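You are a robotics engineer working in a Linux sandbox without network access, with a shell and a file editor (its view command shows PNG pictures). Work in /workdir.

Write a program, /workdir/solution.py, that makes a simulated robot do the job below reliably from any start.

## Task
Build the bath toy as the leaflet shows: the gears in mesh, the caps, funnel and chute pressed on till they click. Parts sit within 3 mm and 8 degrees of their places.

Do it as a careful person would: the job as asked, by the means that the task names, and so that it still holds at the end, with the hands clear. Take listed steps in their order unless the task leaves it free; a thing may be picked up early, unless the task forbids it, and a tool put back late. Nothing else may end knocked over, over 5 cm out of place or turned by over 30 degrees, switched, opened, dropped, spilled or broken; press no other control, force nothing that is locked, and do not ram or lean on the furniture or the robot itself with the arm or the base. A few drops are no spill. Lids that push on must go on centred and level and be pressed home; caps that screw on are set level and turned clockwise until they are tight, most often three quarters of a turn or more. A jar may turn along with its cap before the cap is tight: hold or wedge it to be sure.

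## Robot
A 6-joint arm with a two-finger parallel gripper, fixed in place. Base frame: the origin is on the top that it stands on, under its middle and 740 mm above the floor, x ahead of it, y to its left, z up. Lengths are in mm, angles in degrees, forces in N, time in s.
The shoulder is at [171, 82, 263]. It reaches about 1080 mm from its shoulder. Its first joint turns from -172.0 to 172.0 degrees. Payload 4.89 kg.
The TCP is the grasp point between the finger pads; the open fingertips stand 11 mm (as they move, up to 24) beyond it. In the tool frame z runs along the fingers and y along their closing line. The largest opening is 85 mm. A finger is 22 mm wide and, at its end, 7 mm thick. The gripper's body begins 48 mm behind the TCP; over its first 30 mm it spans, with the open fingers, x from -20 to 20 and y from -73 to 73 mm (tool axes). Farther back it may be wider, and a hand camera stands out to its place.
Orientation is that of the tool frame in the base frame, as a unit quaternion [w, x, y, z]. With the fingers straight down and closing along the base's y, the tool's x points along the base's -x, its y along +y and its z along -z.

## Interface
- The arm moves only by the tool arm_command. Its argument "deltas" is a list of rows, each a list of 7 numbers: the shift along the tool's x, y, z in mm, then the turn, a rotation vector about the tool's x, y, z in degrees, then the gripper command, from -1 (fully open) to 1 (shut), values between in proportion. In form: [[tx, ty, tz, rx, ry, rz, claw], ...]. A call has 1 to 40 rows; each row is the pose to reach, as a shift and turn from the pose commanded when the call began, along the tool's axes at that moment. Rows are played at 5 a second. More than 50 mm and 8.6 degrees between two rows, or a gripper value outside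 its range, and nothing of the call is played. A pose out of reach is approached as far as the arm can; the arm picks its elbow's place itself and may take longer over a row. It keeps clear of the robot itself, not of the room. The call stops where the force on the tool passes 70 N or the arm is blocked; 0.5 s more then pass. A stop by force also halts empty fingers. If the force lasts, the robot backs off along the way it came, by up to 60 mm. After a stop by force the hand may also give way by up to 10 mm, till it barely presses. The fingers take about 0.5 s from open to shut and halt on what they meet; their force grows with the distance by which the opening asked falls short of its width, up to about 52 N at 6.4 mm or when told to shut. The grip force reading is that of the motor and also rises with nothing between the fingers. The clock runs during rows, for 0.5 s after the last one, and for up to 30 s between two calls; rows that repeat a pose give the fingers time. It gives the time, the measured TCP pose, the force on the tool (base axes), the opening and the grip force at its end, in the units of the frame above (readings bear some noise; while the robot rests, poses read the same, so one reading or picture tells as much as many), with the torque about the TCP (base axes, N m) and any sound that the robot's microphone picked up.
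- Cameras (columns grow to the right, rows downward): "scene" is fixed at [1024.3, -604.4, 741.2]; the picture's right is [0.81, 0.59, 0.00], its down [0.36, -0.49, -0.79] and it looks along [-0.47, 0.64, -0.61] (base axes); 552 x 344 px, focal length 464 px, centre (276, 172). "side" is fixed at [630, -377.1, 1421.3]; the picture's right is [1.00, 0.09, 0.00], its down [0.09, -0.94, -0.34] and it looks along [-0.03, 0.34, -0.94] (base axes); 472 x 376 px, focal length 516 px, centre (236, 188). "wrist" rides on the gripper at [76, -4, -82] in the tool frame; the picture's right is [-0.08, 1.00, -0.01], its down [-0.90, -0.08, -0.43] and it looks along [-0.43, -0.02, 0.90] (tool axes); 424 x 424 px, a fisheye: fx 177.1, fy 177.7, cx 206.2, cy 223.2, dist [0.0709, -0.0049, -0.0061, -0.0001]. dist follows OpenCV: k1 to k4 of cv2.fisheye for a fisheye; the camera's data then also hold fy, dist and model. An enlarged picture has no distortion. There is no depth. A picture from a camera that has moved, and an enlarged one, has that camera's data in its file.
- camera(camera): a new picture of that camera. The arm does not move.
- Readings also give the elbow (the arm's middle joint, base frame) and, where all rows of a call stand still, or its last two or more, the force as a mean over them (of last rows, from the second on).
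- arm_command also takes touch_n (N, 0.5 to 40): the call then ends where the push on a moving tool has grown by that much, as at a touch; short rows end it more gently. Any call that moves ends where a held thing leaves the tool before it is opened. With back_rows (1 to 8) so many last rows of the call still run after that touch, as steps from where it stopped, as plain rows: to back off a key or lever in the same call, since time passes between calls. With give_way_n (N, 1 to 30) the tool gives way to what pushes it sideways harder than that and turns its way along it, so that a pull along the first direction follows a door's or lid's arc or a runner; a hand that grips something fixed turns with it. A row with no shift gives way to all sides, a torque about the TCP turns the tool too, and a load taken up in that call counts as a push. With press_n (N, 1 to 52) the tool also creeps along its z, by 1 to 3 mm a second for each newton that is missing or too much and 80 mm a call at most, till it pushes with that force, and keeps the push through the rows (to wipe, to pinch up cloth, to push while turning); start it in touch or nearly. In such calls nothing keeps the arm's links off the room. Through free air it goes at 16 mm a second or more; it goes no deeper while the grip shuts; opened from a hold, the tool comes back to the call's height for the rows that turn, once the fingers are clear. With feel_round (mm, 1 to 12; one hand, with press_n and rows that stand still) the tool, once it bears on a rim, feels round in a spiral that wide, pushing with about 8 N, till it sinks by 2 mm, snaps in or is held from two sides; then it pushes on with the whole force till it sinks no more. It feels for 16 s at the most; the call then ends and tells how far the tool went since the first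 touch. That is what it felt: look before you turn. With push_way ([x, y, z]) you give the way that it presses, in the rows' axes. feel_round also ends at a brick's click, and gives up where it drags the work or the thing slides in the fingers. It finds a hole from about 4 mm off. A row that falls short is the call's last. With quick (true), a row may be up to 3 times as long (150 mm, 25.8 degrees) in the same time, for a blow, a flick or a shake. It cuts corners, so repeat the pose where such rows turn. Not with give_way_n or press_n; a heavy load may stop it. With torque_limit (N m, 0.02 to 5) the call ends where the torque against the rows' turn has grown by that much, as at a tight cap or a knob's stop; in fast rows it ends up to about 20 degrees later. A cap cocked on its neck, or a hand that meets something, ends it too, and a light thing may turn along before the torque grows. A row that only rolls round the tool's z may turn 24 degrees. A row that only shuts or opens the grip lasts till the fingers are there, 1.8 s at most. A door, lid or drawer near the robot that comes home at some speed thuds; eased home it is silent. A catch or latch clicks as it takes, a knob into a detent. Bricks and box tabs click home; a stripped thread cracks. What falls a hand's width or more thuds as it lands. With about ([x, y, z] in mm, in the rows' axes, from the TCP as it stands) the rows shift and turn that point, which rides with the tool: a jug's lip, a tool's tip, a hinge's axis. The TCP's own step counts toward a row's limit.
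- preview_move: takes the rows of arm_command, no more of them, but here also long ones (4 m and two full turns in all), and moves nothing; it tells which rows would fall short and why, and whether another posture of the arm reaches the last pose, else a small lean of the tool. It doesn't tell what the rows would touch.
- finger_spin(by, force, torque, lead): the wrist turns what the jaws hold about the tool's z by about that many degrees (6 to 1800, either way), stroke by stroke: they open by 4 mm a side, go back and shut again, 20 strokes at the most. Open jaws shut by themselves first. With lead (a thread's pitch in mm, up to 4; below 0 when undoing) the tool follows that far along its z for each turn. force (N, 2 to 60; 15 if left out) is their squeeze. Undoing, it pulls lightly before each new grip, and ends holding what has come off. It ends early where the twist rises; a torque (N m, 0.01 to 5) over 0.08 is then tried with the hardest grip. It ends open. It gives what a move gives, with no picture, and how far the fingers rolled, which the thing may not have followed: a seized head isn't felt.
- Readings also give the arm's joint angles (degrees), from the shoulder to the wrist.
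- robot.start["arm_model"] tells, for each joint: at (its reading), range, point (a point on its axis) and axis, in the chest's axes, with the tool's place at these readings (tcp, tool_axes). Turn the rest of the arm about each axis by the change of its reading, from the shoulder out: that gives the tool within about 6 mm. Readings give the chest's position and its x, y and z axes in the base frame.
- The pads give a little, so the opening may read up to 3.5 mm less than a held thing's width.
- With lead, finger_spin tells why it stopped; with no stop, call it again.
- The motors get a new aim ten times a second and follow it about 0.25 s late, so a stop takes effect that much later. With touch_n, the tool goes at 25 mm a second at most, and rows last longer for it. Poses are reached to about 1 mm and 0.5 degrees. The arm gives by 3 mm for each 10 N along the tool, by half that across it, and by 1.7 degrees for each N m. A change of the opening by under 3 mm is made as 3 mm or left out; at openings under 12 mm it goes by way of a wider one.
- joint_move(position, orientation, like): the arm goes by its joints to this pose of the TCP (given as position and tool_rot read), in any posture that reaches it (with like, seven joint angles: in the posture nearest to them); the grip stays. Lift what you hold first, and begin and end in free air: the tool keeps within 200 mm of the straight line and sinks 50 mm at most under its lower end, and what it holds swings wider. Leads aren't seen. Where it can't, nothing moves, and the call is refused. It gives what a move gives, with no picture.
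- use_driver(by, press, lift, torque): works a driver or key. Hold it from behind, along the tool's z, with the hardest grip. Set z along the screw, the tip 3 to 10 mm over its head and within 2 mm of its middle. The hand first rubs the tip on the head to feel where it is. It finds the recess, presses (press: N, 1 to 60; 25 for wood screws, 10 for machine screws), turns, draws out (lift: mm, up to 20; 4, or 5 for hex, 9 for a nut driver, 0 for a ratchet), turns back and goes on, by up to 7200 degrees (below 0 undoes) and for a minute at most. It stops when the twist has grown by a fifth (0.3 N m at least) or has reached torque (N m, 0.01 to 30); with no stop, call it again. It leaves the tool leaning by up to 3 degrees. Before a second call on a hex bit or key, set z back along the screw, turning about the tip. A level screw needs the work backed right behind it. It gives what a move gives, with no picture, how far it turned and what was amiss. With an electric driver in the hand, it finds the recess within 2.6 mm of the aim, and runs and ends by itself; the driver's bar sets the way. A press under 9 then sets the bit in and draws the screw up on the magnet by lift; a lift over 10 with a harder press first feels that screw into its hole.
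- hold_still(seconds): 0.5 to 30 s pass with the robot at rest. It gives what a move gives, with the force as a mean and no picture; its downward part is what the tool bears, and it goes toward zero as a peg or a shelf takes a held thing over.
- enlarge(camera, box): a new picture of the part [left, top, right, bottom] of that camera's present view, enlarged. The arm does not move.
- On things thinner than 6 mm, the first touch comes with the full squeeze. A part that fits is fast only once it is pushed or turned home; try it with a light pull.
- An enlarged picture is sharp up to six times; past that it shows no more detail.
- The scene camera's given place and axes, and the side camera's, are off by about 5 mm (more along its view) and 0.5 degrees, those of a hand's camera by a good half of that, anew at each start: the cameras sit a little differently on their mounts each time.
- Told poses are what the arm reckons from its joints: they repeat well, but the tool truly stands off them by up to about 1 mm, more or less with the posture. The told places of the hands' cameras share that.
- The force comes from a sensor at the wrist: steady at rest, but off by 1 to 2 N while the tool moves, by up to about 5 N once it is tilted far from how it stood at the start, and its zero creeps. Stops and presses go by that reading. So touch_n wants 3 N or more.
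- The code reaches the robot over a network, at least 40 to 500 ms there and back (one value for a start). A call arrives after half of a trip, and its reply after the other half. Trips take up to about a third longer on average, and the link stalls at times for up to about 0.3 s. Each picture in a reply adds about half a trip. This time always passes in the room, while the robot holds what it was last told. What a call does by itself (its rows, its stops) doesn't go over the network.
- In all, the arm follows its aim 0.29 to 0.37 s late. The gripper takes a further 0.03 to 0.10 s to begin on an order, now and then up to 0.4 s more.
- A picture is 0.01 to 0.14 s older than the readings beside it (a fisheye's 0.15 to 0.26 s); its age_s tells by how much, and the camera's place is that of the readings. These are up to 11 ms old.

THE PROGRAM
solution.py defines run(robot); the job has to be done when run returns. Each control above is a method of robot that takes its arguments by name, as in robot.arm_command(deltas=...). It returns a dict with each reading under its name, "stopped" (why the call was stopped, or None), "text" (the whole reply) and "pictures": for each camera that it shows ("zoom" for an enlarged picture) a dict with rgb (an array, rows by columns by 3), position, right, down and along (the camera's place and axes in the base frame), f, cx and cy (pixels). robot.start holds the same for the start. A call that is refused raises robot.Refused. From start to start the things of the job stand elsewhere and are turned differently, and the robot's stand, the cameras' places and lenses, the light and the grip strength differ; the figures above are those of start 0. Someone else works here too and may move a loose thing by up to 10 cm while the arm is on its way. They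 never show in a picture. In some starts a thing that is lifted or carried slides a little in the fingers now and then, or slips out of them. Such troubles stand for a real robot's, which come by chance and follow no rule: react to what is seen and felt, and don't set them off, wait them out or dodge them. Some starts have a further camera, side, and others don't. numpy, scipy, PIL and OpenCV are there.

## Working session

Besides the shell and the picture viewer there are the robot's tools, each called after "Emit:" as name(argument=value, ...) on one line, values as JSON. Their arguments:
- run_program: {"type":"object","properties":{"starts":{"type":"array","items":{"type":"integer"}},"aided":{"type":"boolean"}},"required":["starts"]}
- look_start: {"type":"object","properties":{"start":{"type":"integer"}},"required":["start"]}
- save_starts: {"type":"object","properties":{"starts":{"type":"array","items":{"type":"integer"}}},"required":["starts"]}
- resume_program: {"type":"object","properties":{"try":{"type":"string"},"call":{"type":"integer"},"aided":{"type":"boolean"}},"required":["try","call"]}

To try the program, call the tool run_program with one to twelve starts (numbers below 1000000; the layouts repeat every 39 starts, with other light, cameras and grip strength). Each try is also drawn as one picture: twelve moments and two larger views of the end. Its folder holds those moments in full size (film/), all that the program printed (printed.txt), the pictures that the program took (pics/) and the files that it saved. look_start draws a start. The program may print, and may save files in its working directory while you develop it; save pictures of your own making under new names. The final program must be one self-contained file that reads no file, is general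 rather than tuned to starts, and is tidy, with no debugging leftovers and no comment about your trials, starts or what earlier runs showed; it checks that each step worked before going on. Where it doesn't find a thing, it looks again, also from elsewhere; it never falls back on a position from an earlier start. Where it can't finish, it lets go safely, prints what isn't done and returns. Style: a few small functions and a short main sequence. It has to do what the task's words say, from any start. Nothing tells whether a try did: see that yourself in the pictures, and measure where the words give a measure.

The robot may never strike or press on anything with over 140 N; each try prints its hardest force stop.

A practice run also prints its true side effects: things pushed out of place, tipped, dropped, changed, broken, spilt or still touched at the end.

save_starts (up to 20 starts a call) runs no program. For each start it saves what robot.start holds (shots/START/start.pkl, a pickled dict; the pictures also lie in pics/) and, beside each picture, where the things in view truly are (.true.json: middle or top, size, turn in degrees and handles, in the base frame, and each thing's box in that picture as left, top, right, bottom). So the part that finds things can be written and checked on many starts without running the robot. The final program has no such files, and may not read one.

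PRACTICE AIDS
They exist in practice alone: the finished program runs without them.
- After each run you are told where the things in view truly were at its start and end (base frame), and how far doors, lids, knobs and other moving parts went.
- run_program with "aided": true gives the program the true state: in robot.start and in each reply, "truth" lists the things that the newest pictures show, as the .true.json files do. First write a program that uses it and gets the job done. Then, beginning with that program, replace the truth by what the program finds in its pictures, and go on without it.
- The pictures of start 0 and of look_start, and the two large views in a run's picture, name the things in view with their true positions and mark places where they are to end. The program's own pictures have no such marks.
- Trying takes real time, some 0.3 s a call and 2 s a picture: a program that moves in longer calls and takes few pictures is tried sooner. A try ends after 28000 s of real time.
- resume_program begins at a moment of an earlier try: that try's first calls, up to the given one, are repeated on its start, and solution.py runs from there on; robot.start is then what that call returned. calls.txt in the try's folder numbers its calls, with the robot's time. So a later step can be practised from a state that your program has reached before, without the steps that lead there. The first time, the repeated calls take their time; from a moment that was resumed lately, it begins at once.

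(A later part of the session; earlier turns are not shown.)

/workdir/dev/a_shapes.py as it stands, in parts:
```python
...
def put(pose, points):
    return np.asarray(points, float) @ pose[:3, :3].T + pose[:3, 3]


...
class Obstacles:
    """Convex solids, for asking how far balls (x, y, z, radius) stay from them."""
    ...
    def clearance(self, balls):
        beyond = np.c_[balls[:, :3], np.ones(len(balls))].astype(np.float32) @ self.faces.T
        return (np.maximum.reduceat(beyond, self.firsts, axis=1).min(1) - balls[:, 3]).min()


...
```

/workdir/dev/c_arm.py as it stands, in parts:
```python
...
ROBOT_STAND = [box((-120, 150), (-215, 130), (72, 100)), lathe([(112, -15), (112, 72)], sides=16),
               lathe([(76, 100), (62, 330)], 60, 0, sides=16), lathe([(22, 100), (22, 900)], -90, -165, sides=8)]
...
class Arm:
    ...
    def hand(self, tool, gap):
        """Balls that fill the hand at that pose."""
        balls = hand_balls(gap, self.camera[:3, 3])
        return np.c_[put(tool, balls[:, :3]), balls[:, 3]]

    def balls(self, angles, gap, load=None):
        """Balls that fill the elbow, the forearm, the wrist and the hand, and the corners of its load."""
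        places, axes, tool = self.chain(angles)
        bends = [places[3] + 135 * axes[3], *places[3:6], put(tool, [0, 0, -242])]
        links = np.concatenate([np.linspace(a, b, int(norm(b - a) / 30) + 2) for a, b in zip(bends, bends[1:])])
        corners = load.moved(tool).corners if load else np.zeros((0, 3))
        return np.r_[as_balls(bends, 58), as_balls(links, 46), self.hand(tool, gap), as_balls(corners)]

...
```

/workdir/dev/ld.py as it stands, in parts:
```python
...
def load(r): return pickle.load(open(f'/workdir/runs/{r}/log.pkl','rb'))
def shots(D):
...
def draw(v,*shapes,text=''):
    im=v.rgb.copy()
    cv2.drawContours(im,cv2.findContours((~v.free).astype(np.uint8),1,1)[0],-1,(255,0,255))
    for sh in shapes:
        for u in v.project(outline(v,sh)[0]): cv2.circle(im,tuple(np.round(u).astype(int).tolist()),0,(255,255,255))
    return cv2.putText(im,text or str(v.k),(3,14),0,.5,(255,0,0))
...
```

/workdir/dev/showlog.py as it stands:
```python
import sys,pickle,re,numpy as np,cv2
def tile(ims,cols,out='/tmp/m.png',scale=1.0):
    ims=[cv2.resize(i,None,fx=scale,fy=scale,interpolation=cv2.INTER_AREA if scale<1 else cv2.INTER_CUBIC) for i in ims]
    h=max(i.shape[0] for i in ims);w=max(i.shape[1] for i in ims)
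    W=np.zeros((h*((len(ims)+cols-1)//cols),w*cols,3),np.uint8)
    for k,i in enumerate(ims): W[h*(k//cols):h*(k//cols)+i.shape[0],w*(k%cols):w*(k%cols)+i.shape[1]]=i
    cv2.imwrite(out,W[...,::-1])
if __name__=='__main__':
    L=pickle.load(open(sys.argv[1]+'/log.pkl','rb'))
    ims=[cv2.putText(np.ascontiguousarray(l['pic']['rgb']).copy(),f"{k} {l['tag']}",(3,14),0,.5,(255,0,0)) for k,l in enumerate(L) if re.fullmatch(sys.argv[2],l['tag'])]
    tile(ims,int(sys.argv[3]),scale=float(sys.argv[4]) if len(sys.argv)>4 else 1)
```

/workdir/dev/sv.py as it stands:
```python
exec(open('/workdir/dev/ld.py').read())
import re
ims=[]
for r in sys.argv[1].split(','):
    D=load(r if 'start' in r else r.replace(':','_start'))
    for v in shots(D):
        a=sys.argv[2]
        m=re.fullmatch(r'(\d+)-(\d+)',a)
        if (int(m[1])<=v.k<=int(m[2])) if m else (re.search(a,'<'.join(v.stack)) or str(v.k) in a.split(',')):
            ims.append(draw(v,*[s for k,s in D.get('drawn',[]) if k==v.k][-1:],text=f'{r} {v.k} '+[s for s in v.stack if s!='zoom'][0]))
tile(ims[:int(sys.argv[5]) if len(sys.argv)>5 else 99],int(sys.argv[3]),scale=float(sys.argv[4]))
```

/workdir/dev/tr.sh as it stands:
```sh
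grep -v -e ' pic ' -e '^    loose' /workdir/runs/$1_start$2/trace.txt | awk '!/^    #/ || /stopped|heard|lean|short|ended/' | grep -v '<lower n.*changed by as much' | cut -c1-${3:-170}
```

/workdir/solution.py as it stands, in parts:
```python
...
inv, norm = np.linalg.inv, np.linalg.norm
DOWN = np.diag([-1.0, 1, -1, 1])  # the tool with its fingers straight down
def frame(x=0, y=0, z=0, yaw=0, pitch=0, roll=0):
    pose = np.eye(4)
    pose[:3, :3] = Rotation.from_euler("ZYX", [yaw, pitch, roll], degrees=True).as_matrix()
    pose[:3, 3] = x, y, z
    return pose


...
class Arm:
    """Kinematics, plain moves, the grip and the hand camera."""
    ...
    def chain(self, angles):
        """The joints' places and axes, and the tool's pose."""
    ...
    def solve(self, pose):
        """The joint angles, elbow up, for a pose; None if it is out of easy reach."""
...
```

```bash
cd /workdir && for s in 0 3 8; do echo == $s; sh dev/tr.sh 011 $s 250 | awk '/STEP cap/{n++} n>=1 && n<=3 || /^(board|leaflet)/' | head -40; done; echo == 35; sh dev/tr.sh 011 35 | grep -v -e 'upright' | tail -62
```

```text
== 0
leaflet 0.64339993723586 [16.00628146 19.91000121  0.18053225]
board [ 5.8978e+02  1.1933e+02 -5.3000e-01] 1.0014 [0.62 1.08 1.88] [-0.11  0.17 -0.05] [1.   0.97 1.   0.96 1.   0.97 0.98 0.99]
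STEP cap
    upright 0.88 [8.801e+02 4.480e+01 3.000e-01] 1.0 [ 8.803e+02  4.510e+01 -6.000e-01]
  found cap [880.3  45.1   7.4] tilt 0 score 1.0
  grip 0 0.0 [590. 108.  53.]
  last look [-0.1 -0.1 -0. ] 1.0
  in hand 0.64 [0.1 0.1 0. ] [-0.  -0.   0.9]
  in hand 0.75 [-0.5  0.1 -0.1] [0.  7.  1.3]
  in hand 0.75 [-0.5  0.  -0.2] [-0.   6.8  0.8]
  lower 1.3 [ 0.3 -0.1]
    #256 t301.7 play<press<mount n6 {'press_n': 24} p[590.5, 108.0, 80.5] f[-7.0, 0.5, 22.4] g24.2  {'heard': 'snap'}
  inspect [ 1.  -0.4  2.7] 1.0
STEP cap
    upright 0.92 [235.2 298.3  -0. ] 1.0 [235.1 298.7  -0.4]
  found cap [235.1 298.7   7.6] tilt 0 score 1.0
  grip 0 0.0 [637. 141.  53.]
  last look [-0.2  0.1  0. ] 1.0
  in hand 0.76 [ 0.3 -0.6 -0. ] [-0.  -0.   2.9]
  in hand 0.71 [ 4.8 -0.3 -2.6] [  0.6 -19.4   8.9]
  in hand 0.72 [ 5.  -0.3 -2.8] [  0.7 -19.7   4.3]
  lower 1.6 [0.4 0. ]
Trying again: there is no room to press the cap
STEP cap
    upright 0.45 [636.2 147.   46. ] 0.24 [636.2 146.9  11.5]
    any [(np.float64(0.24), 0), (np.float64(0.88), 178), (np.float64(0.89), 178), (np.float64(0.9), 178), (np.float64(0.35), 146)]
  found cap [637.3 140.9  58.3] tilt 178 score 0.9
Trying again: the cap can't be gripped where it lies
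== 3
leaflet 0.6138676231978581 [5.93802893 4.64966145 0.76975204]
board [ 539.97 -146.67   -6.96] 0.9396 [0.43 1.9  0.71] [-0.41  0.11  0.07] [1.   0.96 0.98 0.96 0.97 0.99 0.94 1.  ]
STEP cap
    upright 0.86 [570.3 -24.4  -6.1] 0.89 [570.5 -24.2  -6.8]
  found cap [570.5 -24.2   0.7] tilt 0 score 0.89
  grip 0 0.0 [ 542. -157.   43.]
  last look [0.2 0.3 0. ] 1.0
  in hand 0.56 [0.3 0.2 0. ] [0.  0.  0.4]
  in hand 0.56 [-0.2  0.2 -0.2] [-0.   6.   1.2]
  in hand 0.56 [-0.2  0.2 -0.2] [ 0.1  6.  -1.4]
  lower 1.1 [ 0.2 -0.4]
    #264 t241.5 play<press<mount n6 {'press_n': 24} p[542.5, -157.7, 70.5] f[-6.5, 4.3, 23.6] g22.6  {'heard': 'snap'}
  inspect [-0.3 -0.7  2. ] 1.0
STEP cap
    upright 0.89 [ 795.  -285.7   -5.3] 0.96 [ 795.3 -285.4   -6.5]
  found cap [ 795.3 -285.4    1. ] tilt 0 score 0.96
  grip 0 0.0 [ 580. -120.   43.]
  last look [0.  0.1 0. ] 1.0
  in hand 0.53 [0.2 0.2 0. ] [-0.   0.  -1.1]
  in hand 0.7 [ 5.7  0.2 -3.8] [  0.1 -23.2  -1.5]
  in hand 0.71 [ 5.8  0.2 -4. ] [ -0.1 -23.6  -0.6]
  lower 10.3 [ 0.  -0.1]
    #303 t287.4 play<slip_on<mount n5 {'press_n': 9, 'feel_round': 4} p[585.3, -111.3, 72.9] f[0.0, -0.3, -0.2] g22.6 stopped in row 5: it sank and bears again, or is held from two sides;  {'the tool went since the first touch': [-0.4, -0.2, 0.2]}
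  feel t: 287.4
position: [585.3, -111.3, 72.9]
tool_rot: [-0.167, -0.468, 0.862, -0.098]
wrist_force: [0.0, -0.3, -0.2]
mean force: [1.67, 2.67, 5.65]
wrist_torque: [0.0, -0.1, 0.04]
finger_gap: 22.6
grasp_force: 56.1
joint angles: [-16.8, 32.2, 0.0, 111.5, 137.8, 111.6, -72.6]
elbow: [278.9, -58.9, 623.0]
joints allow a turn about the tool's z of: [240.0, -100.0]
the tool went since the first touch: [-0.4, -0.2, 0.2]
chest position: [-0.1, 0.2, 263.1]
chest axes: [[1.0, 0.0, 0.0], [0.0, 1.0, 0.0], [0.0, 0.0, 1.0]]
stopped in row 5: it sank and bears again, or is held from two sides; the commanded pose is now the measured one
  lower 10.0 [ 0.  -0.1]
Trying again: the cap does not go over its post
== 8
leaflet 0.6370461261478484 [11.61817988  8.25653693  6.09887602]
board [ 438.96 -306.32   -3.23] 1.0751 [ 4.37  0.2  -1.3 ] [-0.1  -0.1  -0.37] [0.97 0.98 0.97 0.98 0.99 0.98 1.   0.94]
STEP cap
    upright 0.94 [ 500.1 -162.4   -2.2] 1.0 [ 499.8 -162.7   -3. ]
  found cap [ 499.8 -162.7    5.6] tilt 0 score 1.0
  grip 0 0.0 [ 438. -294.   54.]
  last look [-0.2  0.3  0. ] 1.0
  in hand 0.63 [ 0.4 -0.1  0. ] [ 0.   0.  18.1]
  in hand 0.56 [ 2.   0.9 -3.5] [ 4.2 17.2  8.4]
  in hand 0.73 [ 7.3 -0.  -4.3] [  0.4 -28.3   1.4]
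  lower 1.6 [-0.1  0.4]
    #223 t252.8 play<press<mount n6 {'press_n': 24} p[438.2, -293.9, 81.7] f[-4.0, 6.1, 23.0] g25.6  {'heard': 'snap'}
  inspect [0.1 0.9 2.4] 1.0
STEP cap
    PREVIEW would fall short: row 11, 12 (row 11: the arm would meet the robot's body; short by 26.0 mm and 0.0 degrees; no clear posture reaches the last pose from here; it does with the tool turned by [2.0, 15.
    PREVIEW would fall short: row 11, 12 (row 11: the arm would meet the robot's body; short by 26.0 mm and 0.0 degrees; no clear posture reaches the last pose from here; it does with the tool turned by [2.0, 15.
    PREVIEW would fall short: row 11, 12 (row 11: the arm would meet the robot's body; short by 26.0 mm and 0.0 degrees; no clear posture reaches the last pose from here; it does with the tool turned by [2.0, 15.
    PREVIEW would fall short: row 11, 12 (row 11: the arm would meet the robot's body; short by 23.0 mm and 0.0 degrees; no clear posture reaches the last pose from here; it does with the tool turned by [2.0, 15.
    PREVIEW would fall short: row 14, 15 (row 14: the arm would meet the robot's body; short by 19.0 mm and 0.0 degrees; no clear posture reaches the last pose from here; it does with the tool turned by [2.0, 15.
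    PREVIEW would fall short: row 17, 18 (row 17: the arm would meet the robot's body; short by 18.0 mm and 0.0 degrees; no clear posture reaches the last pose from here; it does with the tool turned by [2.0, 15.
    PREVIEW would fall short: row 21, 22 (row 21: the arm would meet the robot's body; short by 14.0 mm and 0.0 degrees; no clear posture reaches the last pose from here; it does with the tool turned by [2.0, 15.
    PREVIEW would fall short: row 11, 12 (row 11: the arm would meet the robot's body; short by 18.0 mm and 2.0 degrees; no clear posture reaches the last pose from here; it does with the tool turned by [-4.0, 14
    PREVIEW would fall short: row 11, 12 (row 11: the arm would meet the robot's body; short by 18.0 mm and 2.0 degrees; no clear posture reaches the last pose from here; it does with the tool turned by [-4.0, 14
    PREVIEW would fall short: row 11, 12 (row 11: the arm would meet the robot's body; short by 18.0 mm and 2.0 degrees; no clear posture reaches the last pose from here; it does with the tool turned by [-4.0, 14
    PREVIEW would fall short: row 10, 11 (row 10: the arm would meet the robot's body; short by 15.0 mm and 2.0 degrees; no clear posture reaches the last pose from here; it does with the tool turned by [-4.0, 14
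    PREVIEW would fall short: row 13, 14 (row 13: the arm would meet the robot's body; short by 6.0 mm and 0.0 degrees; no clear posture reaches the last pose from here; it does with the tool turned by [-4.0, 14.
    PREVIEW would fall short: row 16, 17 (row 16: the arm would meet the robot's body; short by 4.0 mm and 0.0 degrees; no clear posture reaches the last pose from here; it does with the tool turned by [-4.0, 14.
    PREVIEW would fall short: row 21 (row 21: the arm would meet the robot's body; short by 33.0 mm and 0.0 degrees; no clear posture reaches the last pose from here; it does with the tool turned by [-4.0, 14.0, 
    PREVIEW would fall short: row 12, 13, 14 (row 12: the arm would meet the robot's body; short by 8.0 mm and 1.0 degrees; no clear posture reaches the last pose from here; it does with the tool turned by [8.0, 
    PREVIEW would fall short: row 12, 13, 14 (row 12: the arm would meet the robot's body; short by 8.0 mm and 1.0 degrees; no clear posture reaches the last pose from here; it does with the tool turned by [8.0, 
    PREVIEW would fall short: row 12, 13, 14 (row 12: the arm would meet the robot's body; short by 8.0 mm and 1.0 degrees; no clear posture reaches the last pose from here; it does with the tool turned by [8.0, 
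    PREVIEW would fall short: row 12, 13, 14 (row 12: the arm would meet the robot's body; short by 5.0 mm and 1.0 degrees; no clear posture reaches the last pose from here; it does with the tool turned by [8.0, 
    PREVIEW would fall short: row 15, 16 (row 15: the arm would meet the robot's body; short by 20.0 mm and 0.0 degrees; no clear posture reaches the last pose from here; it does with the tool turned by [8.0, 12.
    PREVIEW would fall short: row 18, 19 (row 18: the arm would meet the robot's body; short by 19.0 mm and 0.0 degrees; no clear posture reaches the last pose from here; it does with the tool turned by [8.0, 12.
    PREVIEW would fall short: row 22, 23 (row 22: the arm would meet the robot's body; short by 17.0 mm and 0.0 degrees; no clear posture reaches the last pose from here; it does with the tool turned by [8.0, 12.
    PREVIEW would fall short: row 10, 11, 12, 13 (row 10: the arm would meet the robot's body; short by 4.0 mm and 0.0 degrees; no clear posture reaches the last pose from here; it does with the tool turned by [2
    PREVIEW would fall short: row 10, 11, 12, 13 (row 10: the arm would meet the robot's body; short by 4.0 mm and 0.0 degrees; no clear posture reaches the last pose from here; it does with the tool turned by [2
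    PREVIEW would fall short: row 10, 11, 12, 13 (row 10: the arm would meet the robot's body; short by 4.0 mm and 0.0 degrees; no clear posture reaches the last pose from here; it does with the tool turned by [2
    PREVIEW would fall short: row 11, 12, 13 (row 11: the arm would meet the robot's body; short by 20.0 mm and 0.0 degrees; no clear posture reaches the last pose from here; it does with the tool turned by [2.0,
    PREVIEW would fall short: row 15, 16, 17 (row 15: the arm would meet the robot's body; short by 28.0 mm and 0.0 degrees; no clear posture reaches the last pose from here; it does with the tool turned by [2.0,
== 35
  found chute [120.  461.2   7.1] tilt 0 score 0.81
  grip 0 4.0 [199. 570.  12.]
  last look [-0.2 -0.1  0. ] 0.83
    PREVIEW would fall short: row 16, 17, 18, 19, 20, 21, 22 (row 16: joint 6 at its end (1 is at the shoulder); short by 2.0 mm and 99.0 degrees; another posture of the 
    PREVIEW would fall short: row 16, 17, 18, 19, 20, 21, 22, 23 (row 16: joint 6 at its end (1 is at the shoulder); short by 2.0 mm and 106.0 degrees; another posture of
    PREVIEW would fall short: row 17, 18, 19, 20, 21, 22, 23, 24, 25 (row 17: joint 6 at its end (1 is at the shoulder); short by 2.0 mm and 106.0 degrees; another postur
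    PREVIEW would fall short: row 18, 19, 20, 21, 22, 23, 24, 25, 26 (row 18: joint 6 at its end (1 is at the shoulder); short by 3.0 mm and 99.0 degrees; another posture
    PREVIEW would fall short: row 19, 20, 21, 22, 23, 24, 25, 26, 27, 28 (row 19: joint 6 at its end (1 is at the shoulder); short by 3.0 mm and 99.0 degrees; another pos
Trying again: there is no clear way
  lower 1.4 [  53.6 -233.7]
STEP chute
  found chute [169.5 381.8   7.2] tilt 0 score 0.97
  grip 0 8.0 [199. 570.  12.]
  last look [-0.2  0.   0. ] 0.98
    PREVIEW would fall short: row 15, 16, 17, 18, 19, 20 (row 15: joint 6 at its end (1 is at the shoulder); short by 2.0 mm and 89.0 degrees; another posture of the arm 
    PREVIEW would fall short: row 15, 16, 17, 18, 19, 20 (row 15: joint 6 at its end (1 is at the shoulder); short by 2.0 mm and 89.0 degrees; another posture of the arm 
    PREVIEW would fall short: row 15, 16, 17, 18, 19, 20 (row 15: joint 6 at its end (1 is at the shoulder); short by 2.0 mm and 89.0 degrees; another posture of the arm 
    PREVIEW would fall short: row 16, 17, 18, 19, 20, 21 (row 16: joint 6 at its end (1 is at the shoulder); short by 2.0 mm and 82.0 degrees; another posture of the arm 
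    PREVIEW would fall short: row 17, 18, 19, 20, 21, 22, 23 (row 17: joint 6 at its end (1 is at the shoulder); short by 2.0 mm and 82.0 degrees; another posture of the 
    PREVIEW would fall short: row 18, 19, 20, 21, 22, 23, 24, 25 (row 18: joint 6 at its end (1 is at the shoulder); short by 2.0 mm and 89.0 degrees; another posture of 
    PREVIEW would fall short: row 19, 20, 21, 22, 23, 24, 25, 26, 27 (row 19: joint 6 at its end (1 is at the shoulder); short by 2.0 mm and 89.0 degrees; another posture
Trying again: there is no clear way
  lower -0.1 [  54.1 -233.6]
STEP chute
  found chute [170.1 381.9   6.9] tilt 0 score 0.97
  grip 0 8.0 [199. 570.  12.]
  last look [-0.3 -0.1  0. ] 0.98
    PREVIEW would fall short: row 15, 16, 17, 18, 19, 20 (row 15: joint 6 at its end (1 is at the shoulder); short by 2.0 mm and 89.0 degrees; another posture of the arm 
    PREVIEW would fall short: row 15, 16, 17, 18, 19, 20 (row 15: joint 6 at its end (1 is at the shoulder); short by 2.0 mm and 89.0 degrees; another posture of the arm 
    PREVIEW would fall short: row 15, 16, 17, 18, 19, 20 (row 15: joint 6 at its end (1 is at the shoulder); short by 2.0 mm and 89.0 degrees; another posture of the arm 
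    PREVIEW would fall short: row 16, 17, 18, 19, 20, 21 (row 16: joint 6 at its end (1 is at the shoulder); short by 2.0 mm and 82.0 degrees; another posture of the arm 
    PREVIEW would fall short: row 17, 18, 19, 20, 21, 22, 23 (row 17: joint 6 at its end (1 is at the shoulder); short by 2.0 mm and 82.0 degrees; another posture of the 
    PREVIEW would fall short: row 18, 19, 20, 21, 22, 23, 24, 25 (row 18: joint 6 at its end (1 is at the shoulder); short by 2.0 mm and 89.0 degrees; another posture of 
    PREVIEW would fall short: row 19, 20, 21, 22, 23, 24, 25, 26, 27 (row 19: joint 6 at its end (1 is at the shoulder); short by 2.0 mm and 89.0 degrees; another posture
Trying again: there is no clear way
  lower -0.6 [  55.  -233.6]
STEP chute
  found chute [171.3 382.2   7.4] tilt 0 score 0.97
  grip 0 0.0 [165. 372.  -7.]
  last look [0.1 0.  0. ] 0.92
  lower 0.5 [-0.5 -0.6]
STEP chute
  found chute [165.  383.1   7.3] tilt 0 score 0.95
  grip 0 0.0 [165. 372.  -7.]
  last look [-0.3 -0.   0. ] 0.98
  lower 0.2 [-0.   0.4]
STEP chute
  found chute [165.4 383.6   7.5] tilt 0 score 0.94
  grip 0 0.0 [165. 372.  -7.]
  last look [-0.1  0.2  0. ] 0.93
  lower 0.3 [-0.1  0.7]
STEP chute
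  found chute [165.  383.3   7.1] tilt 0 score 0.96
  grip 0 0.0 [165. 372.  -7.]
  last look [-0.1  0.3 -0. ] 0.98
  lower 0.0 [-0.2  0.6]
STEP chute
  found chute [165.  383.9   7. ] tilt 0 score 0.96
  grip 0 0.0 [165. 372.  -7.]
  last look [ 0.1 -0.   0. ] 0.98
  lower 0.0 [ 0.1 -0.4]
Not done: chute, funnel (the chute could not be fitted).
```

```bash
cd /workdir && grep -v -e PREVIEW -e ' pic ' -e '^    loose' runs/011_start8/trace.txt | grep -B8 -A22 -m1 'passed its limit' | cut -c1-220; cat > /tmp/t.py <<'E'
exec(open('/workdir/dev/ld.py').read())
D=load('011_start8')
for k,c in enumerate(D['log']):
    if c['r'] and 'passed its limit' in str(c['r']['stopped']):
        print(k+1,c['r']['text']);print(np.round(c['kw']['deltas'],1));break
print(sum(c['name']=='preview_move' for c in D['log']))
E
python3 /tmp/t.py
```

```text
  found cap [208.5 -94.7   5.5] tilt 0 score 0.93
  grip 24 8.0 [402. -94.  -3.]
    #314 t311.4 play<jaws<take n3  p[269.7, -124.4, 115.6] f[0.7, -0.1, -0.5] g39.2  
    #316 t313.1 play<follow<take n4  p[211.6, -96.9, 123.3] f[0.9, 0.2, -0.7] g39.2  
    #317 t314.4 play<line<take n3  p[211.4, -96.0, 67.3] f[0.6, -0.3, -0.4] g39.2  
  last look [-0.1  0.2  0. ] 0.99
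    #320 t316.8 play<line<settle n2  p[211.6, -96.9, 57.0] f[0.1, -0.3, -0.1] g39.2  
    #321 t318.8 play<line<take n7 {'touch_n': 6} p[211.9, -96.1, 35.0] f[0.8, -0.5, -0.3] g39.2  {'out of reach, approached as far as the arm can': "row 6 (row 6: the arm would meet the robot's body; short by 4.0 mm and 
    #322 t319.8 play<jaws<take n3  p[212.6, -96.5, 37.1] f[0.7, -0.8, 2.1] g0.0 stopped in row 2: the force on the tool passed its limit at 126 N (the {'stops so far': '1, the hardest at 126 N'}
Trying again: the fingers missed the cap
    #323 t321.3 play<jaws<release n3  p[212.4, -96.1, 38.1] f[0.3, 0.3, -0.4] g7.9  {'stops so far': '1, the hardest at 126 N'}
    #324 t322.8 play<line<rise n4  p[212.2, -96.4, 98.2] f[0.6, 0.1, -0.7] g7.9  {'stops so far': '1, the hardest at 126 N'}
    #325 t324.7 play<jaws<release n3  p[212.2, -96.5, 98.0] f[0.5, 0.2, -0.4] g85.3  {'stops so far': '1, the hardest at 126 N'}
    #327 t327.0 play<follow<go_look n7  p[231.2, -98.2, 240.7] f[0.8, 0.3, -0.2] g85.3  {'stops so far': '1, the hardest at 126 N'}
STEP cap
    #331 t330.0 play<follow<go_look n4  p[237.3, -100.2, 191.1] f[0.8, 0.4, 0.1] g85.3  {'stops so far': '1, the hardest at 126 N'}
    #335 t333.2 play<follow<go_look n5  p[312.0, -134.9, 130.9] f[0.9, 0.0, -0.5] g85.3  {'stops so far': '1, the hardest at 126 N'}
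    #339 t337.2 play<follow<go_look n5  p[264.7, -112.2, 115.7] f[0.6, 0.1, -0.2] g85.3  {'stops so far': '1, the hardest at 126 N'}
    upright 0.97 [201.6 -89.3  -2. ] 1.0 [201.6 -89.4  -2.2]
  found cap [201.6 -89.4   6.4] tilt 0 score 1.0
  grip 24 8.0 [402. -94.  -3.]
    #342 t340.9 play<jaws<take n3  p[264.8, -112.2, 115.7] f[1.0, 0.2, -0.3] g38.9  {'stops so far': '1, the hardest at 126 N'}
    #344 t342.6 play<follow<take n4  p[204.9, -91.6, 123.9] f[0.5, -0.2, -0.8] g38.9  {'stops so far': '1, the hardest at 126 N'}
    #345 t343.9 play<line<take n3  p[204.6, -91.3, 72.2] f[1.0, 0.1, -0.7] g38.9  {'out of reach, approached as far as the arm can': "row 3 (row 3: the arm would meet the robot's body; short by 5.0 mm and 0.0 degrees)", 
  last look [-0.3  0.5 -0. ] 0.99
    #348 t346.2 play<line<settle n2  p[204.6, -91.2, 72.4] f[1.0, -0.1, -0.5] g38.9  {'out of reach, approached as far as the arm can': "row 1 (row 1: the arm would meet the robot's body; short by 7.0 mm and 0.0 degrees)
    #349 t347.1 play<line<settle n2  p[204.6, -91.2, 72.4] f[0.6, -0.1, -0.4] g38.9  {'out of reach, approached as far as the arm can': "row 1 (row 1: the arm would meet the robot's body; short by 5.0 mm and 0.0 degrees)
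    #350 t348.0 play<line<settle n1  p[204.6, -91.2, 72.4] f[0.9, -0.1, -0.4] g38.9  {'out of reach, approached as far as the arm can': "row 1 (row 1: the arm would meet the robot's body; short by 7.0 mm and 0.0 degrees)
    #351 t348.9 play<line<settle n1  p[204.6, -91.2, 72.4] f[0.9, 0.2, -0.6] g38.9  {'out of reach, approached as far as the arm can': "row 1 (row 1: the arm would meet the robot's body; short by 7.0 mm and 0.0 degrees)"
    #352 t349.8 play<line<take n9 {'touch_n': 6} p[204.6, -91.2, 72.4] f[0.8, 0.1, -0.5] g38.9  {'out of reach, approached as far as the arm can': "row 1 (row 1: the arm would meet the robot's body; short by 5.0 mm and 0
    #353 t351.5 play<jaws<take n3  p[204.6, -91.2, 72.4] f[0.8, 0.3, -0.5] g0.0  {'stops so far': '1, the hardest at 126 N'}
322 t: 319.8
position: [212.6, -96.5, 37.1]
tool_rot: [-0.201, 0.218, 0.954, 0.049]
wrist_force: [0.7, -0.8, 2.1]
mean force: [1.81, 0.67, 9.66]
wrist_torque: [0.07, 0.0, 0.01]
finger_gap: 0.0
grasp_force: 33.4
joint angles: [-59.1, 11.4, 0.0, 158.9, 149.7, 102.6, -31.0]
elbow: [109.0, -68.1, 679.9]
joints allow a turn about the tool's z of: [200.0, -140.0]
chest position: [-0.0, 0.1, 263.0]
chest axes: [[1.0, 0.0, -0.0001], [0.0, 1.0, 0.0001], [0.0001, -0.0001, 1.0]]
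stops so far: 1, the hardest at 126 N
stopped in row 2: the force on the tool passed its limit at 126 N (the readings are from after the stop); the commanded pose is now the measured one
[[ 0. -0.  0. -0. -0. -0.  1.]
 [ 0. -0.  0. -0. -0. -0.  1.]
 [ 0. -0.  0. -0. -0. -0.  1.]]
168
```

View /workdir/runs/011_start8/film.png

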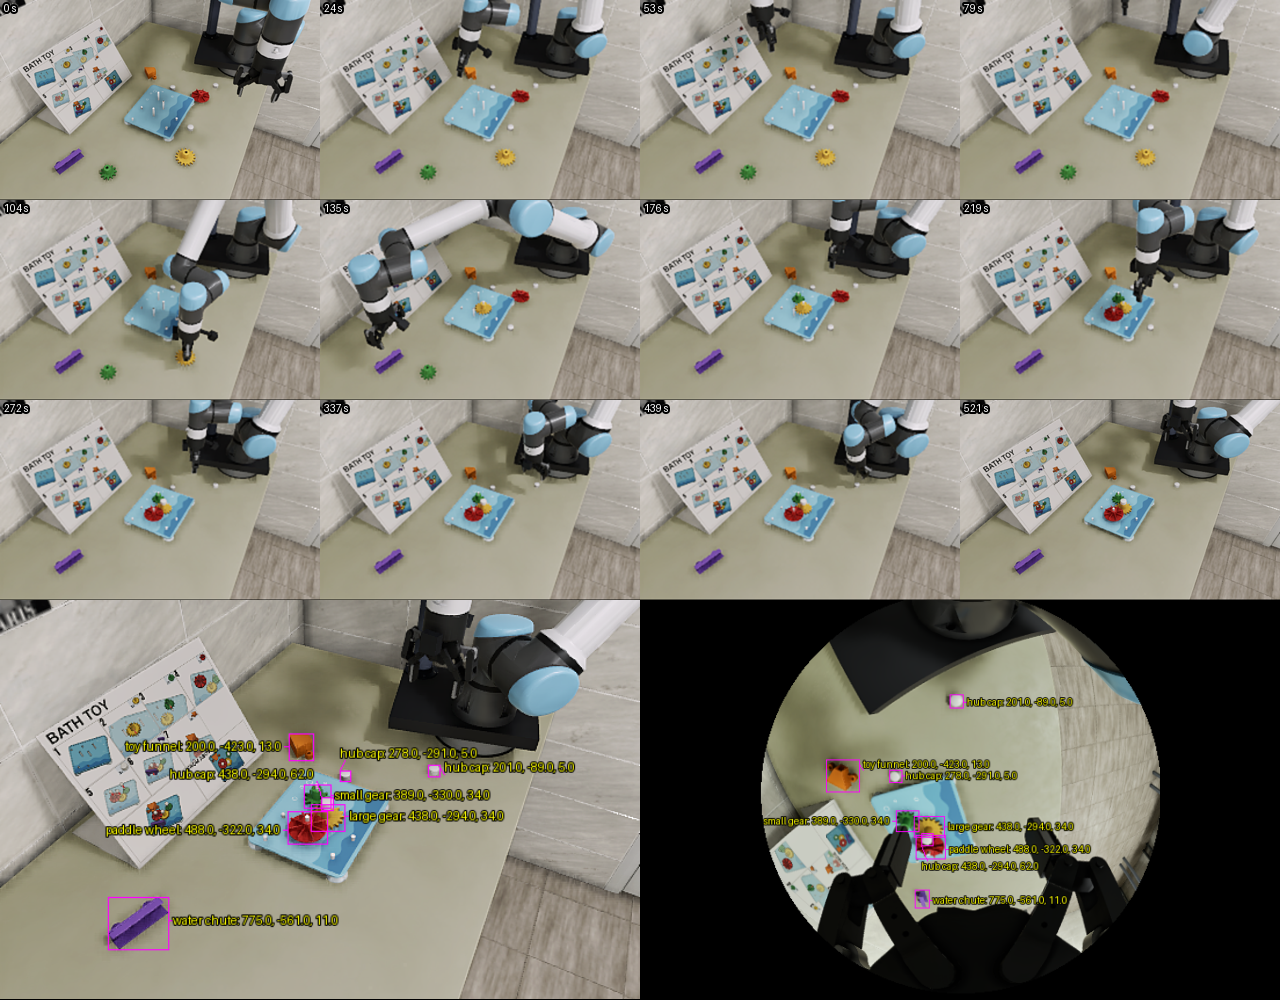

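```bash
cd /workdir && cat dev/[a-d]_*.py > solution.py && cat >> solution.py <<'E'

def run(robot):
    import pickle,time
    arm=Arm(robot);rng=np.random.default_rng(0);out=[]
    t=time.time()
    while len(out)<400:
        b=rng.uniform(-110,110);z=rng.choice([25,25,70,120,200,300]);lean=rng.uniform(-10,50);side=rng.uniform(-25,25);yaw=rng.uniform(-150,150)
        P=[frame(60,0,0,b)@frame(r,0,z,0,lean,side)@frame(yaw=yaw)@DOWN for r in np.linspace(470,100,34)]
        q=arm.solve(P[0])
        if q is None: continue
        pre=[arm.chain(a)[2] for a in np.linspace(arm.reading['joint angles'],q,7)[1:]]
        rows=np.array(arm.rows(pre+P))
        for k in range(1,len(rows)):
            r=rows[k,3:6];alt=r-360*r/(norm(r)+1e-9)
            if norm(alt-rows[k-1,3:6])<norm(r-rows[k-1,3:6]): rows[k,3:6]=alt
        out.append((P,robot.preview_move(deltas=rows.tolist())['text']))
    pickle.dump((robot.start,out),open('probe.pkl','wb'));print(time.time()-t)
E
```

```text
(no output)
```

Emit:
run_program(starts=[8], aided=true)

```text
start 8: the program ran to its end; ended at 52 s after 400 calls; force stops 0; side effects: none; picture: runs/012_start8/film.png
truly, at the start (base frame, mm): paddle wheel middle [307.0, -152.0, 15.0], turned 38.0 degrees; large gear middle [641.0, -154.0, 15.0], turned 146.0 degrees; small gear middle [775.0, -404.0, 15.0], turned 174.0 degrees; hub cap middle [500.0, -162.0, 5.0], turned -108.0 degrees; hub cap middle [278.0, -291.0, 5.0], turned -125.0 degrees; hub cap middle [208.0, -95.0, 5.0], turned -153.0 degrees; toy funnel middle [200.0, -423.0, 13.0], turned -145.0 degrees; water chute middle [775.0, -561.0, 11.0], turned -13.0 degrees
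truly, at the end (base frame, mm): paddle wheel middle [307.0, -152.0, 15.0], turned 38.0 degrees; large gear middle [641.0, -154.0, 15.0], turned 146.0 degrees; small gear middle [775.0, -404.0, 15.0], turned 174.0 degrees; hub cap middle [500.0, -162.0, 5.0], turned -108.0 degrees; hub cap middle [278.0, -291.0, 5.0], turned -125.0 degrees; hub cap middle [208.0, -95.0, 5.0], turned -153.0 degrees; toy funnel middle [200.0, -423.0, 13.0], turned -145.0 degrees; water chute middle [775.0, -561.0, 11.0], turned -13.0 degrees
77.05964040756226
```

```bash
cd /workdir && cat > /tmp/t.py <<'E'
exec(open('/workdir/dev/ld.py').read())
import re,collections
st,out=pickle.load(open('runs/012_start8/probe.pkl','rb'))
class R: start=st
arm=Arm(R)
why=collections.Counter();X=[];OK=[]
O=Obstacles(ROBOT_STAND)
for P,t in out:
    m=re.search(r'\(row (\d+): ([^;]*);',t)
    if not m: why['ok']+=1;k=34
    else:
        k=int(m[1])-7;why[m[2]+(' early' if k<1 else '')]+=1
    if k<1: continue
    for j in (k-1,k-3):
        q=arm.solve(P[j]) if j>=0 else None
        if q is not None: OK.append(q)
    if m:
        q=arm.solve(P[k])
        if q is not None: X.append((m[2],q,O.clearance(arm.balls(q,85))))
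print(why,len(X),len(OK))
pickle.dump((X,OK),open('/tmp/xo.pkl','wb'))
for w in set(x[0] for x in X):
    print(w,np.sort([round(x[2]) for x in X if x[0]==w]))
print('ok',np.percentile([O.clearance(arm.balls(q,85)) for q in OK],[0,5,25,50]))
for w,q,c in sorted(X,key=lambda x:-x[2])[:25]:
    pl,ax,tool=arm.chain(q);print(w[-12:],round(c),q.round(),pl[4].round(),pl[5].round(),put(tool,[0,0,-242]).round(),tool[:3,3].round())
E
python3 /tmp/t.py
```

```text
Counter({"the arm would meet the robot's body": 370, "the arm would meet the robot's body early": 24, 'joint 6 at its end (1 is at the shoulder)': 5, 'ok': 1}) 361 730
the arm would meet the robot's body [-25 -24 -23 -22 -21 -19 -17 -13 -13 -12 -12 -12 -12 -12 -11 -11 -11 -11 -11 -10 -10 -10 -10 -10 -10  -9  -9  -9  -8  -8  -8  -8  -8  -8  -8  -8  -7  -7  -7  -7  -7  -7  -7  -7  -7  -7  -6  -6  -6
  -6  -6  -6  -6  -6  -6  -6  -6  -6  -5  -5  -5  -5  -5  -5  -5  -5  -5  -5  -5  -5  -5  -5  -4  -4  -4  -4  -4  -4  -4  -4  -4  -4  -4  -3  -3  -3  -3  -3  -3  -3  -3  -3  -3  -3  -2  -2  -2  -2
  -2  -2  -2  -2  -2  -2  -2  -2  -2  -2  -2  -1  -1  -1  -1  -1  -1  -1  -1   0   0   0   0   0   0   0   0   0   0   1   1   1   1   1   1   1   1   1   1   2   2   2   2   2   2   2   2   2   2
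   2   2   3   3   3   3   3   3   3   3   4   4   4   4   4   4   4   4   4   4   4   4   4   5   5   5   5   5   5   5   5   5   6   6   6   6   6   6   6   6   7   7   7   7   7   7   7   7   7
   8   8   8   8   8   8   8   8   8   9   9   9   9   9   9   9   9  10  10  10  10  10  10  10  10  10  10  11  11  11  11  11  11  11  11  11  12  12  12  12  12  12  12  12  12  13  13  13  13
  13  13  13  13  13  13  14  14  14  14  15  15  15  15  15  15  15  15  15  15  16  16  16  16  17  17  17  17  17  17  17  18  18  18  18  18  18  18  18  19  19  19  19  19  19  20  20  20  20
  20  20  20  20  20  20  21  22  22  22  22  22  22  22  22  22  22  23  23  23  24  25  26  26  26  27  27  27  28  29  29  29  30  31  33  34  34  34  38  39  40  41  42  42  43  44  48  49  49
  49  50  50  50  51  52  52  53  58  59  61  61  61  62  63  64  73  84]
ok [-19.74   1.14  12.64  24.05]
robot's body 84 [-129.  -55.    0.  139.   76.   75.   84.] [ 39. -35. 545.] [ 137. -116.  545.] [  74. -192.  531.] [ 144. -207.  300.]
robot's body 73 [-32. -27.   0. 144.  90.  89.  81.] [193. -76. 461.] [261.  32. 461.] [336. -15. 415.] [244.  46. 200.]
robot's body 64 [-55. -39.   0. 134.  70.  85.  48.] [135. -95. 561.] [238. -22. 561.] [291. -96. 519.] [250.  -1. 300.]
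robot's body 63 [-17. -41.   0. 134.  71.  85.  50.] [166. -25. 561.] [203.  97. 561.] [291.  70. 523.] [210. 116. 300.]
robot's body 62 [   6.  -31.    0.  146.   91.   93. -100.] [194.  23. 462.] [179. 149. 462.] [270. 159. 421.] [175. 137. 200.]
robot's body 61 [-127.  -53.    0.  153.   91.   78. -157.] [ 37. -40. 449.] [ 138. -117.  449.] [  78. -195.  434.] [ 140. -196.  200.]
robot's body 61 [ -56.  -26.    0.  144.   87.   90. -109.] [ 153. -126.  459.] [258. -55. 459.] [ 306. -126.  408.] [237. -23. 200.]
robot's body 61 [-109.  -58.    0.  139.   76.   81. -150.] [ 57. -25. 547.] [178. -66. 547.] [ 146. -160.  538.] [ 190. -153.  300.]
robot's body 59 [-80. -19.   0. 142.  84.  93. -98.] [ 100. -187.  451.] [ 224. -164.  451.] [ 238. -241.  388.] [199. -94. 200.]
robot's body 58 [-109.  -52.    0.  138.   70.   76.  -92.] [ 47. -57. 553.] [167. -98. 553.] [ 136. -188.  525.] [ 214. -146.  300.]
robot's body 53 [ 15. -34.   0. 133.  66.  97. -18.] [202.  47. 556.] [168. 169. 555.] [249. 192. 501.] [130. 127. 300.]
robot's body 52 [-43. -52.   0. 137.  69.  87. -23.] [102. -31. 560.] [189.  61. 560.] [259.  -5. 533.] [221.  47. 300.]
robot's body 52 [-74. -48.   0. 154. 104.  80.  97.] [ 82. -55. 440.] [204. -20. 440.] [ 232. -116.  438.] [273. -98. 200.]
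robot's body 51 [-118.  -44.    0.  136.   73.  100.  -41.] [ 19. -88. 558.] [ 130. -149.  558.] [  85. -232.  525.] [  85. -143.  300.]
robot's body 50 [-100.  -46.    0.  153.  101.  107.  125.] [ 53. -68. 441.] [178. -91. 441.] [ 160. -189.  430.] [  95. -152.  200.]
robot's body 50 [-76. -27.   0. 145.  89.  94.  70.] [ 101. -146.  460.] [ 225. -116.  460.] [ 245. -201.  411.] [199. -92. 200.]
robot's body 50 [-32. -26.   0. 144.  88.  94.  67.] [195. -78. 459.] [263.  29. 459.] [336. -17. 408.] [224.  34. 200.]
robot's body 49 [-24. -38.   0. 149.  94.  93.  58.] [157. -35. 460.] [208.  81. 460.] [296.  43. 432.] [228.  60. 200.]
robot's body 49 [-45. -37.   0. 133.  67.  90. -72.] [157. -87. 560.] [246.   3. 560.] [308. -58. 511.] [225.  27. 300.]
robot's body 49 [ -5. -42.   0. 150.  93.  80. -69.] [147.  -0. 457.] [159. 126. 457.] [254. 117. 430.] [195. 164. 200.]
robot's body 48 [  5. -44.   0. 152.  98. 104. 109.] [135.  15. 448.] [123. 141. 448.] [221. 150. 432.] [188.  89. 200.]
robot's body 44 [-34. -62.   0. 139.  69.  86. -10.] [ 69.   1. 553.] [141. 106. 553.] [223.  50. 539.] [206.  82. 300.]
robot's body 43 [-30. -56.   0. 156. 106.  92. 111.] [ 92. -11. 431.] [156.  99. 431.] [242.  49. 441.] [258.  32. 200.]
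robot's body 42 [ 21. -40.   0. 152. 101.  71. -10.] [143.  39. 444.] [ 98. 158. 444.] [190. 193. 425.] [120. 250. 200.]
robot's body 42 [-17. -36.   0. 149.  94. 101.  91.] [168. -26. 457.] [205.  96. 457.] [295.  68. 425.] [209.  46. 200.]
```

```bash
cd /workdir && cat > /tmp/t.py <<'E'
exec(open('/workdir/dev/ld.py').read())
st,out=pickle.load(open('runs/012_start8/probe.pkl','rb'))
class R: start=st
arm=Arm(R);X,OK=pickle.load(open('/tmp/xo.pkl','rb'))
Os=[Obstacles([s]) for s in ROBOT_STAND]
def feat(q):
    pl,ax,tool=arm.chain(q);b=arm.balls(q,85);h=arm.hand(tool,85)
    up=np.linspace(pl[1],pl[3]+135*ax[3],12)
    return [O.clearance(b) for O in Os]+[(norm(h[:,None,:3]-up,axis=2).min(1)-h[:,3]).min()]
F=np.array([feat(x[1]) for x in X]);G=np.array([feat(q) for q in OK])
best=[]
for th in product(range(-5,45,5),[0],range(-15,45,5),range(-10,45,5),range(50,125,5)):
    best.append((6*(F>th).all(1).sum()+(~(G>th).all(1)).sum(),(F>th).all(1).sum(),(~(G>th).all(1)).sum(),th))
for b in sorted(best)[:5]:print(b)
print(G.min(0),np.percentile(G,1,axis=0))
th=sorted(best)[0][3]
for f,x in zip(F,X):
    if (f>th).all(): print(f.round(),x[1].round(),arm.chain(x[1])[2][:3,3].round())
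E
python3 /tmp/t.py; python3 dev/sv.py 011:0,011:3,011:8,011:35 'inspect|look_in_hand' 8 0.5 >/dev/null; cat > /tmp/t2.py <<'E'
exec(open('/workdir/dev/ld.py').read())
ims=[]
for r in ('011_start0','011_start3','011_start8','011_start35'):
    D=load(r)
    for v in shots(D):
        d=[s for k,s in D['drawn'] if k==v.k]
        if d and len(d[0])==1: ims.append(draw(v,d[0]))
tile(ims,4,scale=.75)
E
python3 /tmp/t2.py
```

```text
(np.int64(312), np.int64(11), np.int64(246), (0, 0, 25, 30, 90))
(np.int64(312), np.int64(13), np.int64(234), (0, 0, 25, 30, 85))
(np.int64(313), np.int64(8), np.int64(265), (0, 0, 25, 35, 90))
(np.int64(313), np.int64(10), np.int64(253), (0, 0, 25, 35, 85))
(np.int64(318), np.int64(4), np.int64(294), (5, 0, 25, 30, 90))
[-19.74   4.91 -12.74  -0.77  70.61] [-2.91 25.1  -7.1   5.89 81.2 ]
[ 47. 140.  26. 155. 203.] [-56.  18.   0. 159. 190. 107. -64.] [ 277. -210.   70.]
[ 79. 127. 116.  33. 224.] [-107.   -5.    0.  134.  105.  116.  -71.] [   8. -263.  200.]
[  1.  57.  40. 294. 190.] [  -2.   27.    0.  146.  122.   99. -100.] [185.  94.  25.]
[  1.  70.  80.  33. 157.] [-105.    3.    0.  143.  114.  112.   24.] [  45. -212.  120.]
[  0. 118. 106.  91. 228.] [-85.  16.   0. 140. 127. 113.  48.] [ 120. -250.   70.]
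[  0.  71.  65. 132. 179.] [-65.   9.   0. 141. 104. 117. 102.] [ 157. -150.  120.]
[  1.  22.  46. 212. 131.] [ 63.  11.   0. 150. 116. 100. -22.] [ 27. 141.  70.]
[  3.  65.  60. 133. 122.] [ 33.  -0.   0. 146. 103. 100. -18.] [116. 145. 120.]
[177. 205. 130.  34. 179.] [-106.  -15.    0.  123.   72.   94.  -28.] [ 112. -229.  300.]
[177. 205.  26. 150.  95.] [-23. -32.   0. 135.  65. 115. -11.] [160.  -9. 300.]
[  1. 126. 113. 103. 214.] [-79.  18.   0. 138. 121. 114.  31.] [ 141. -232.   70.]
```

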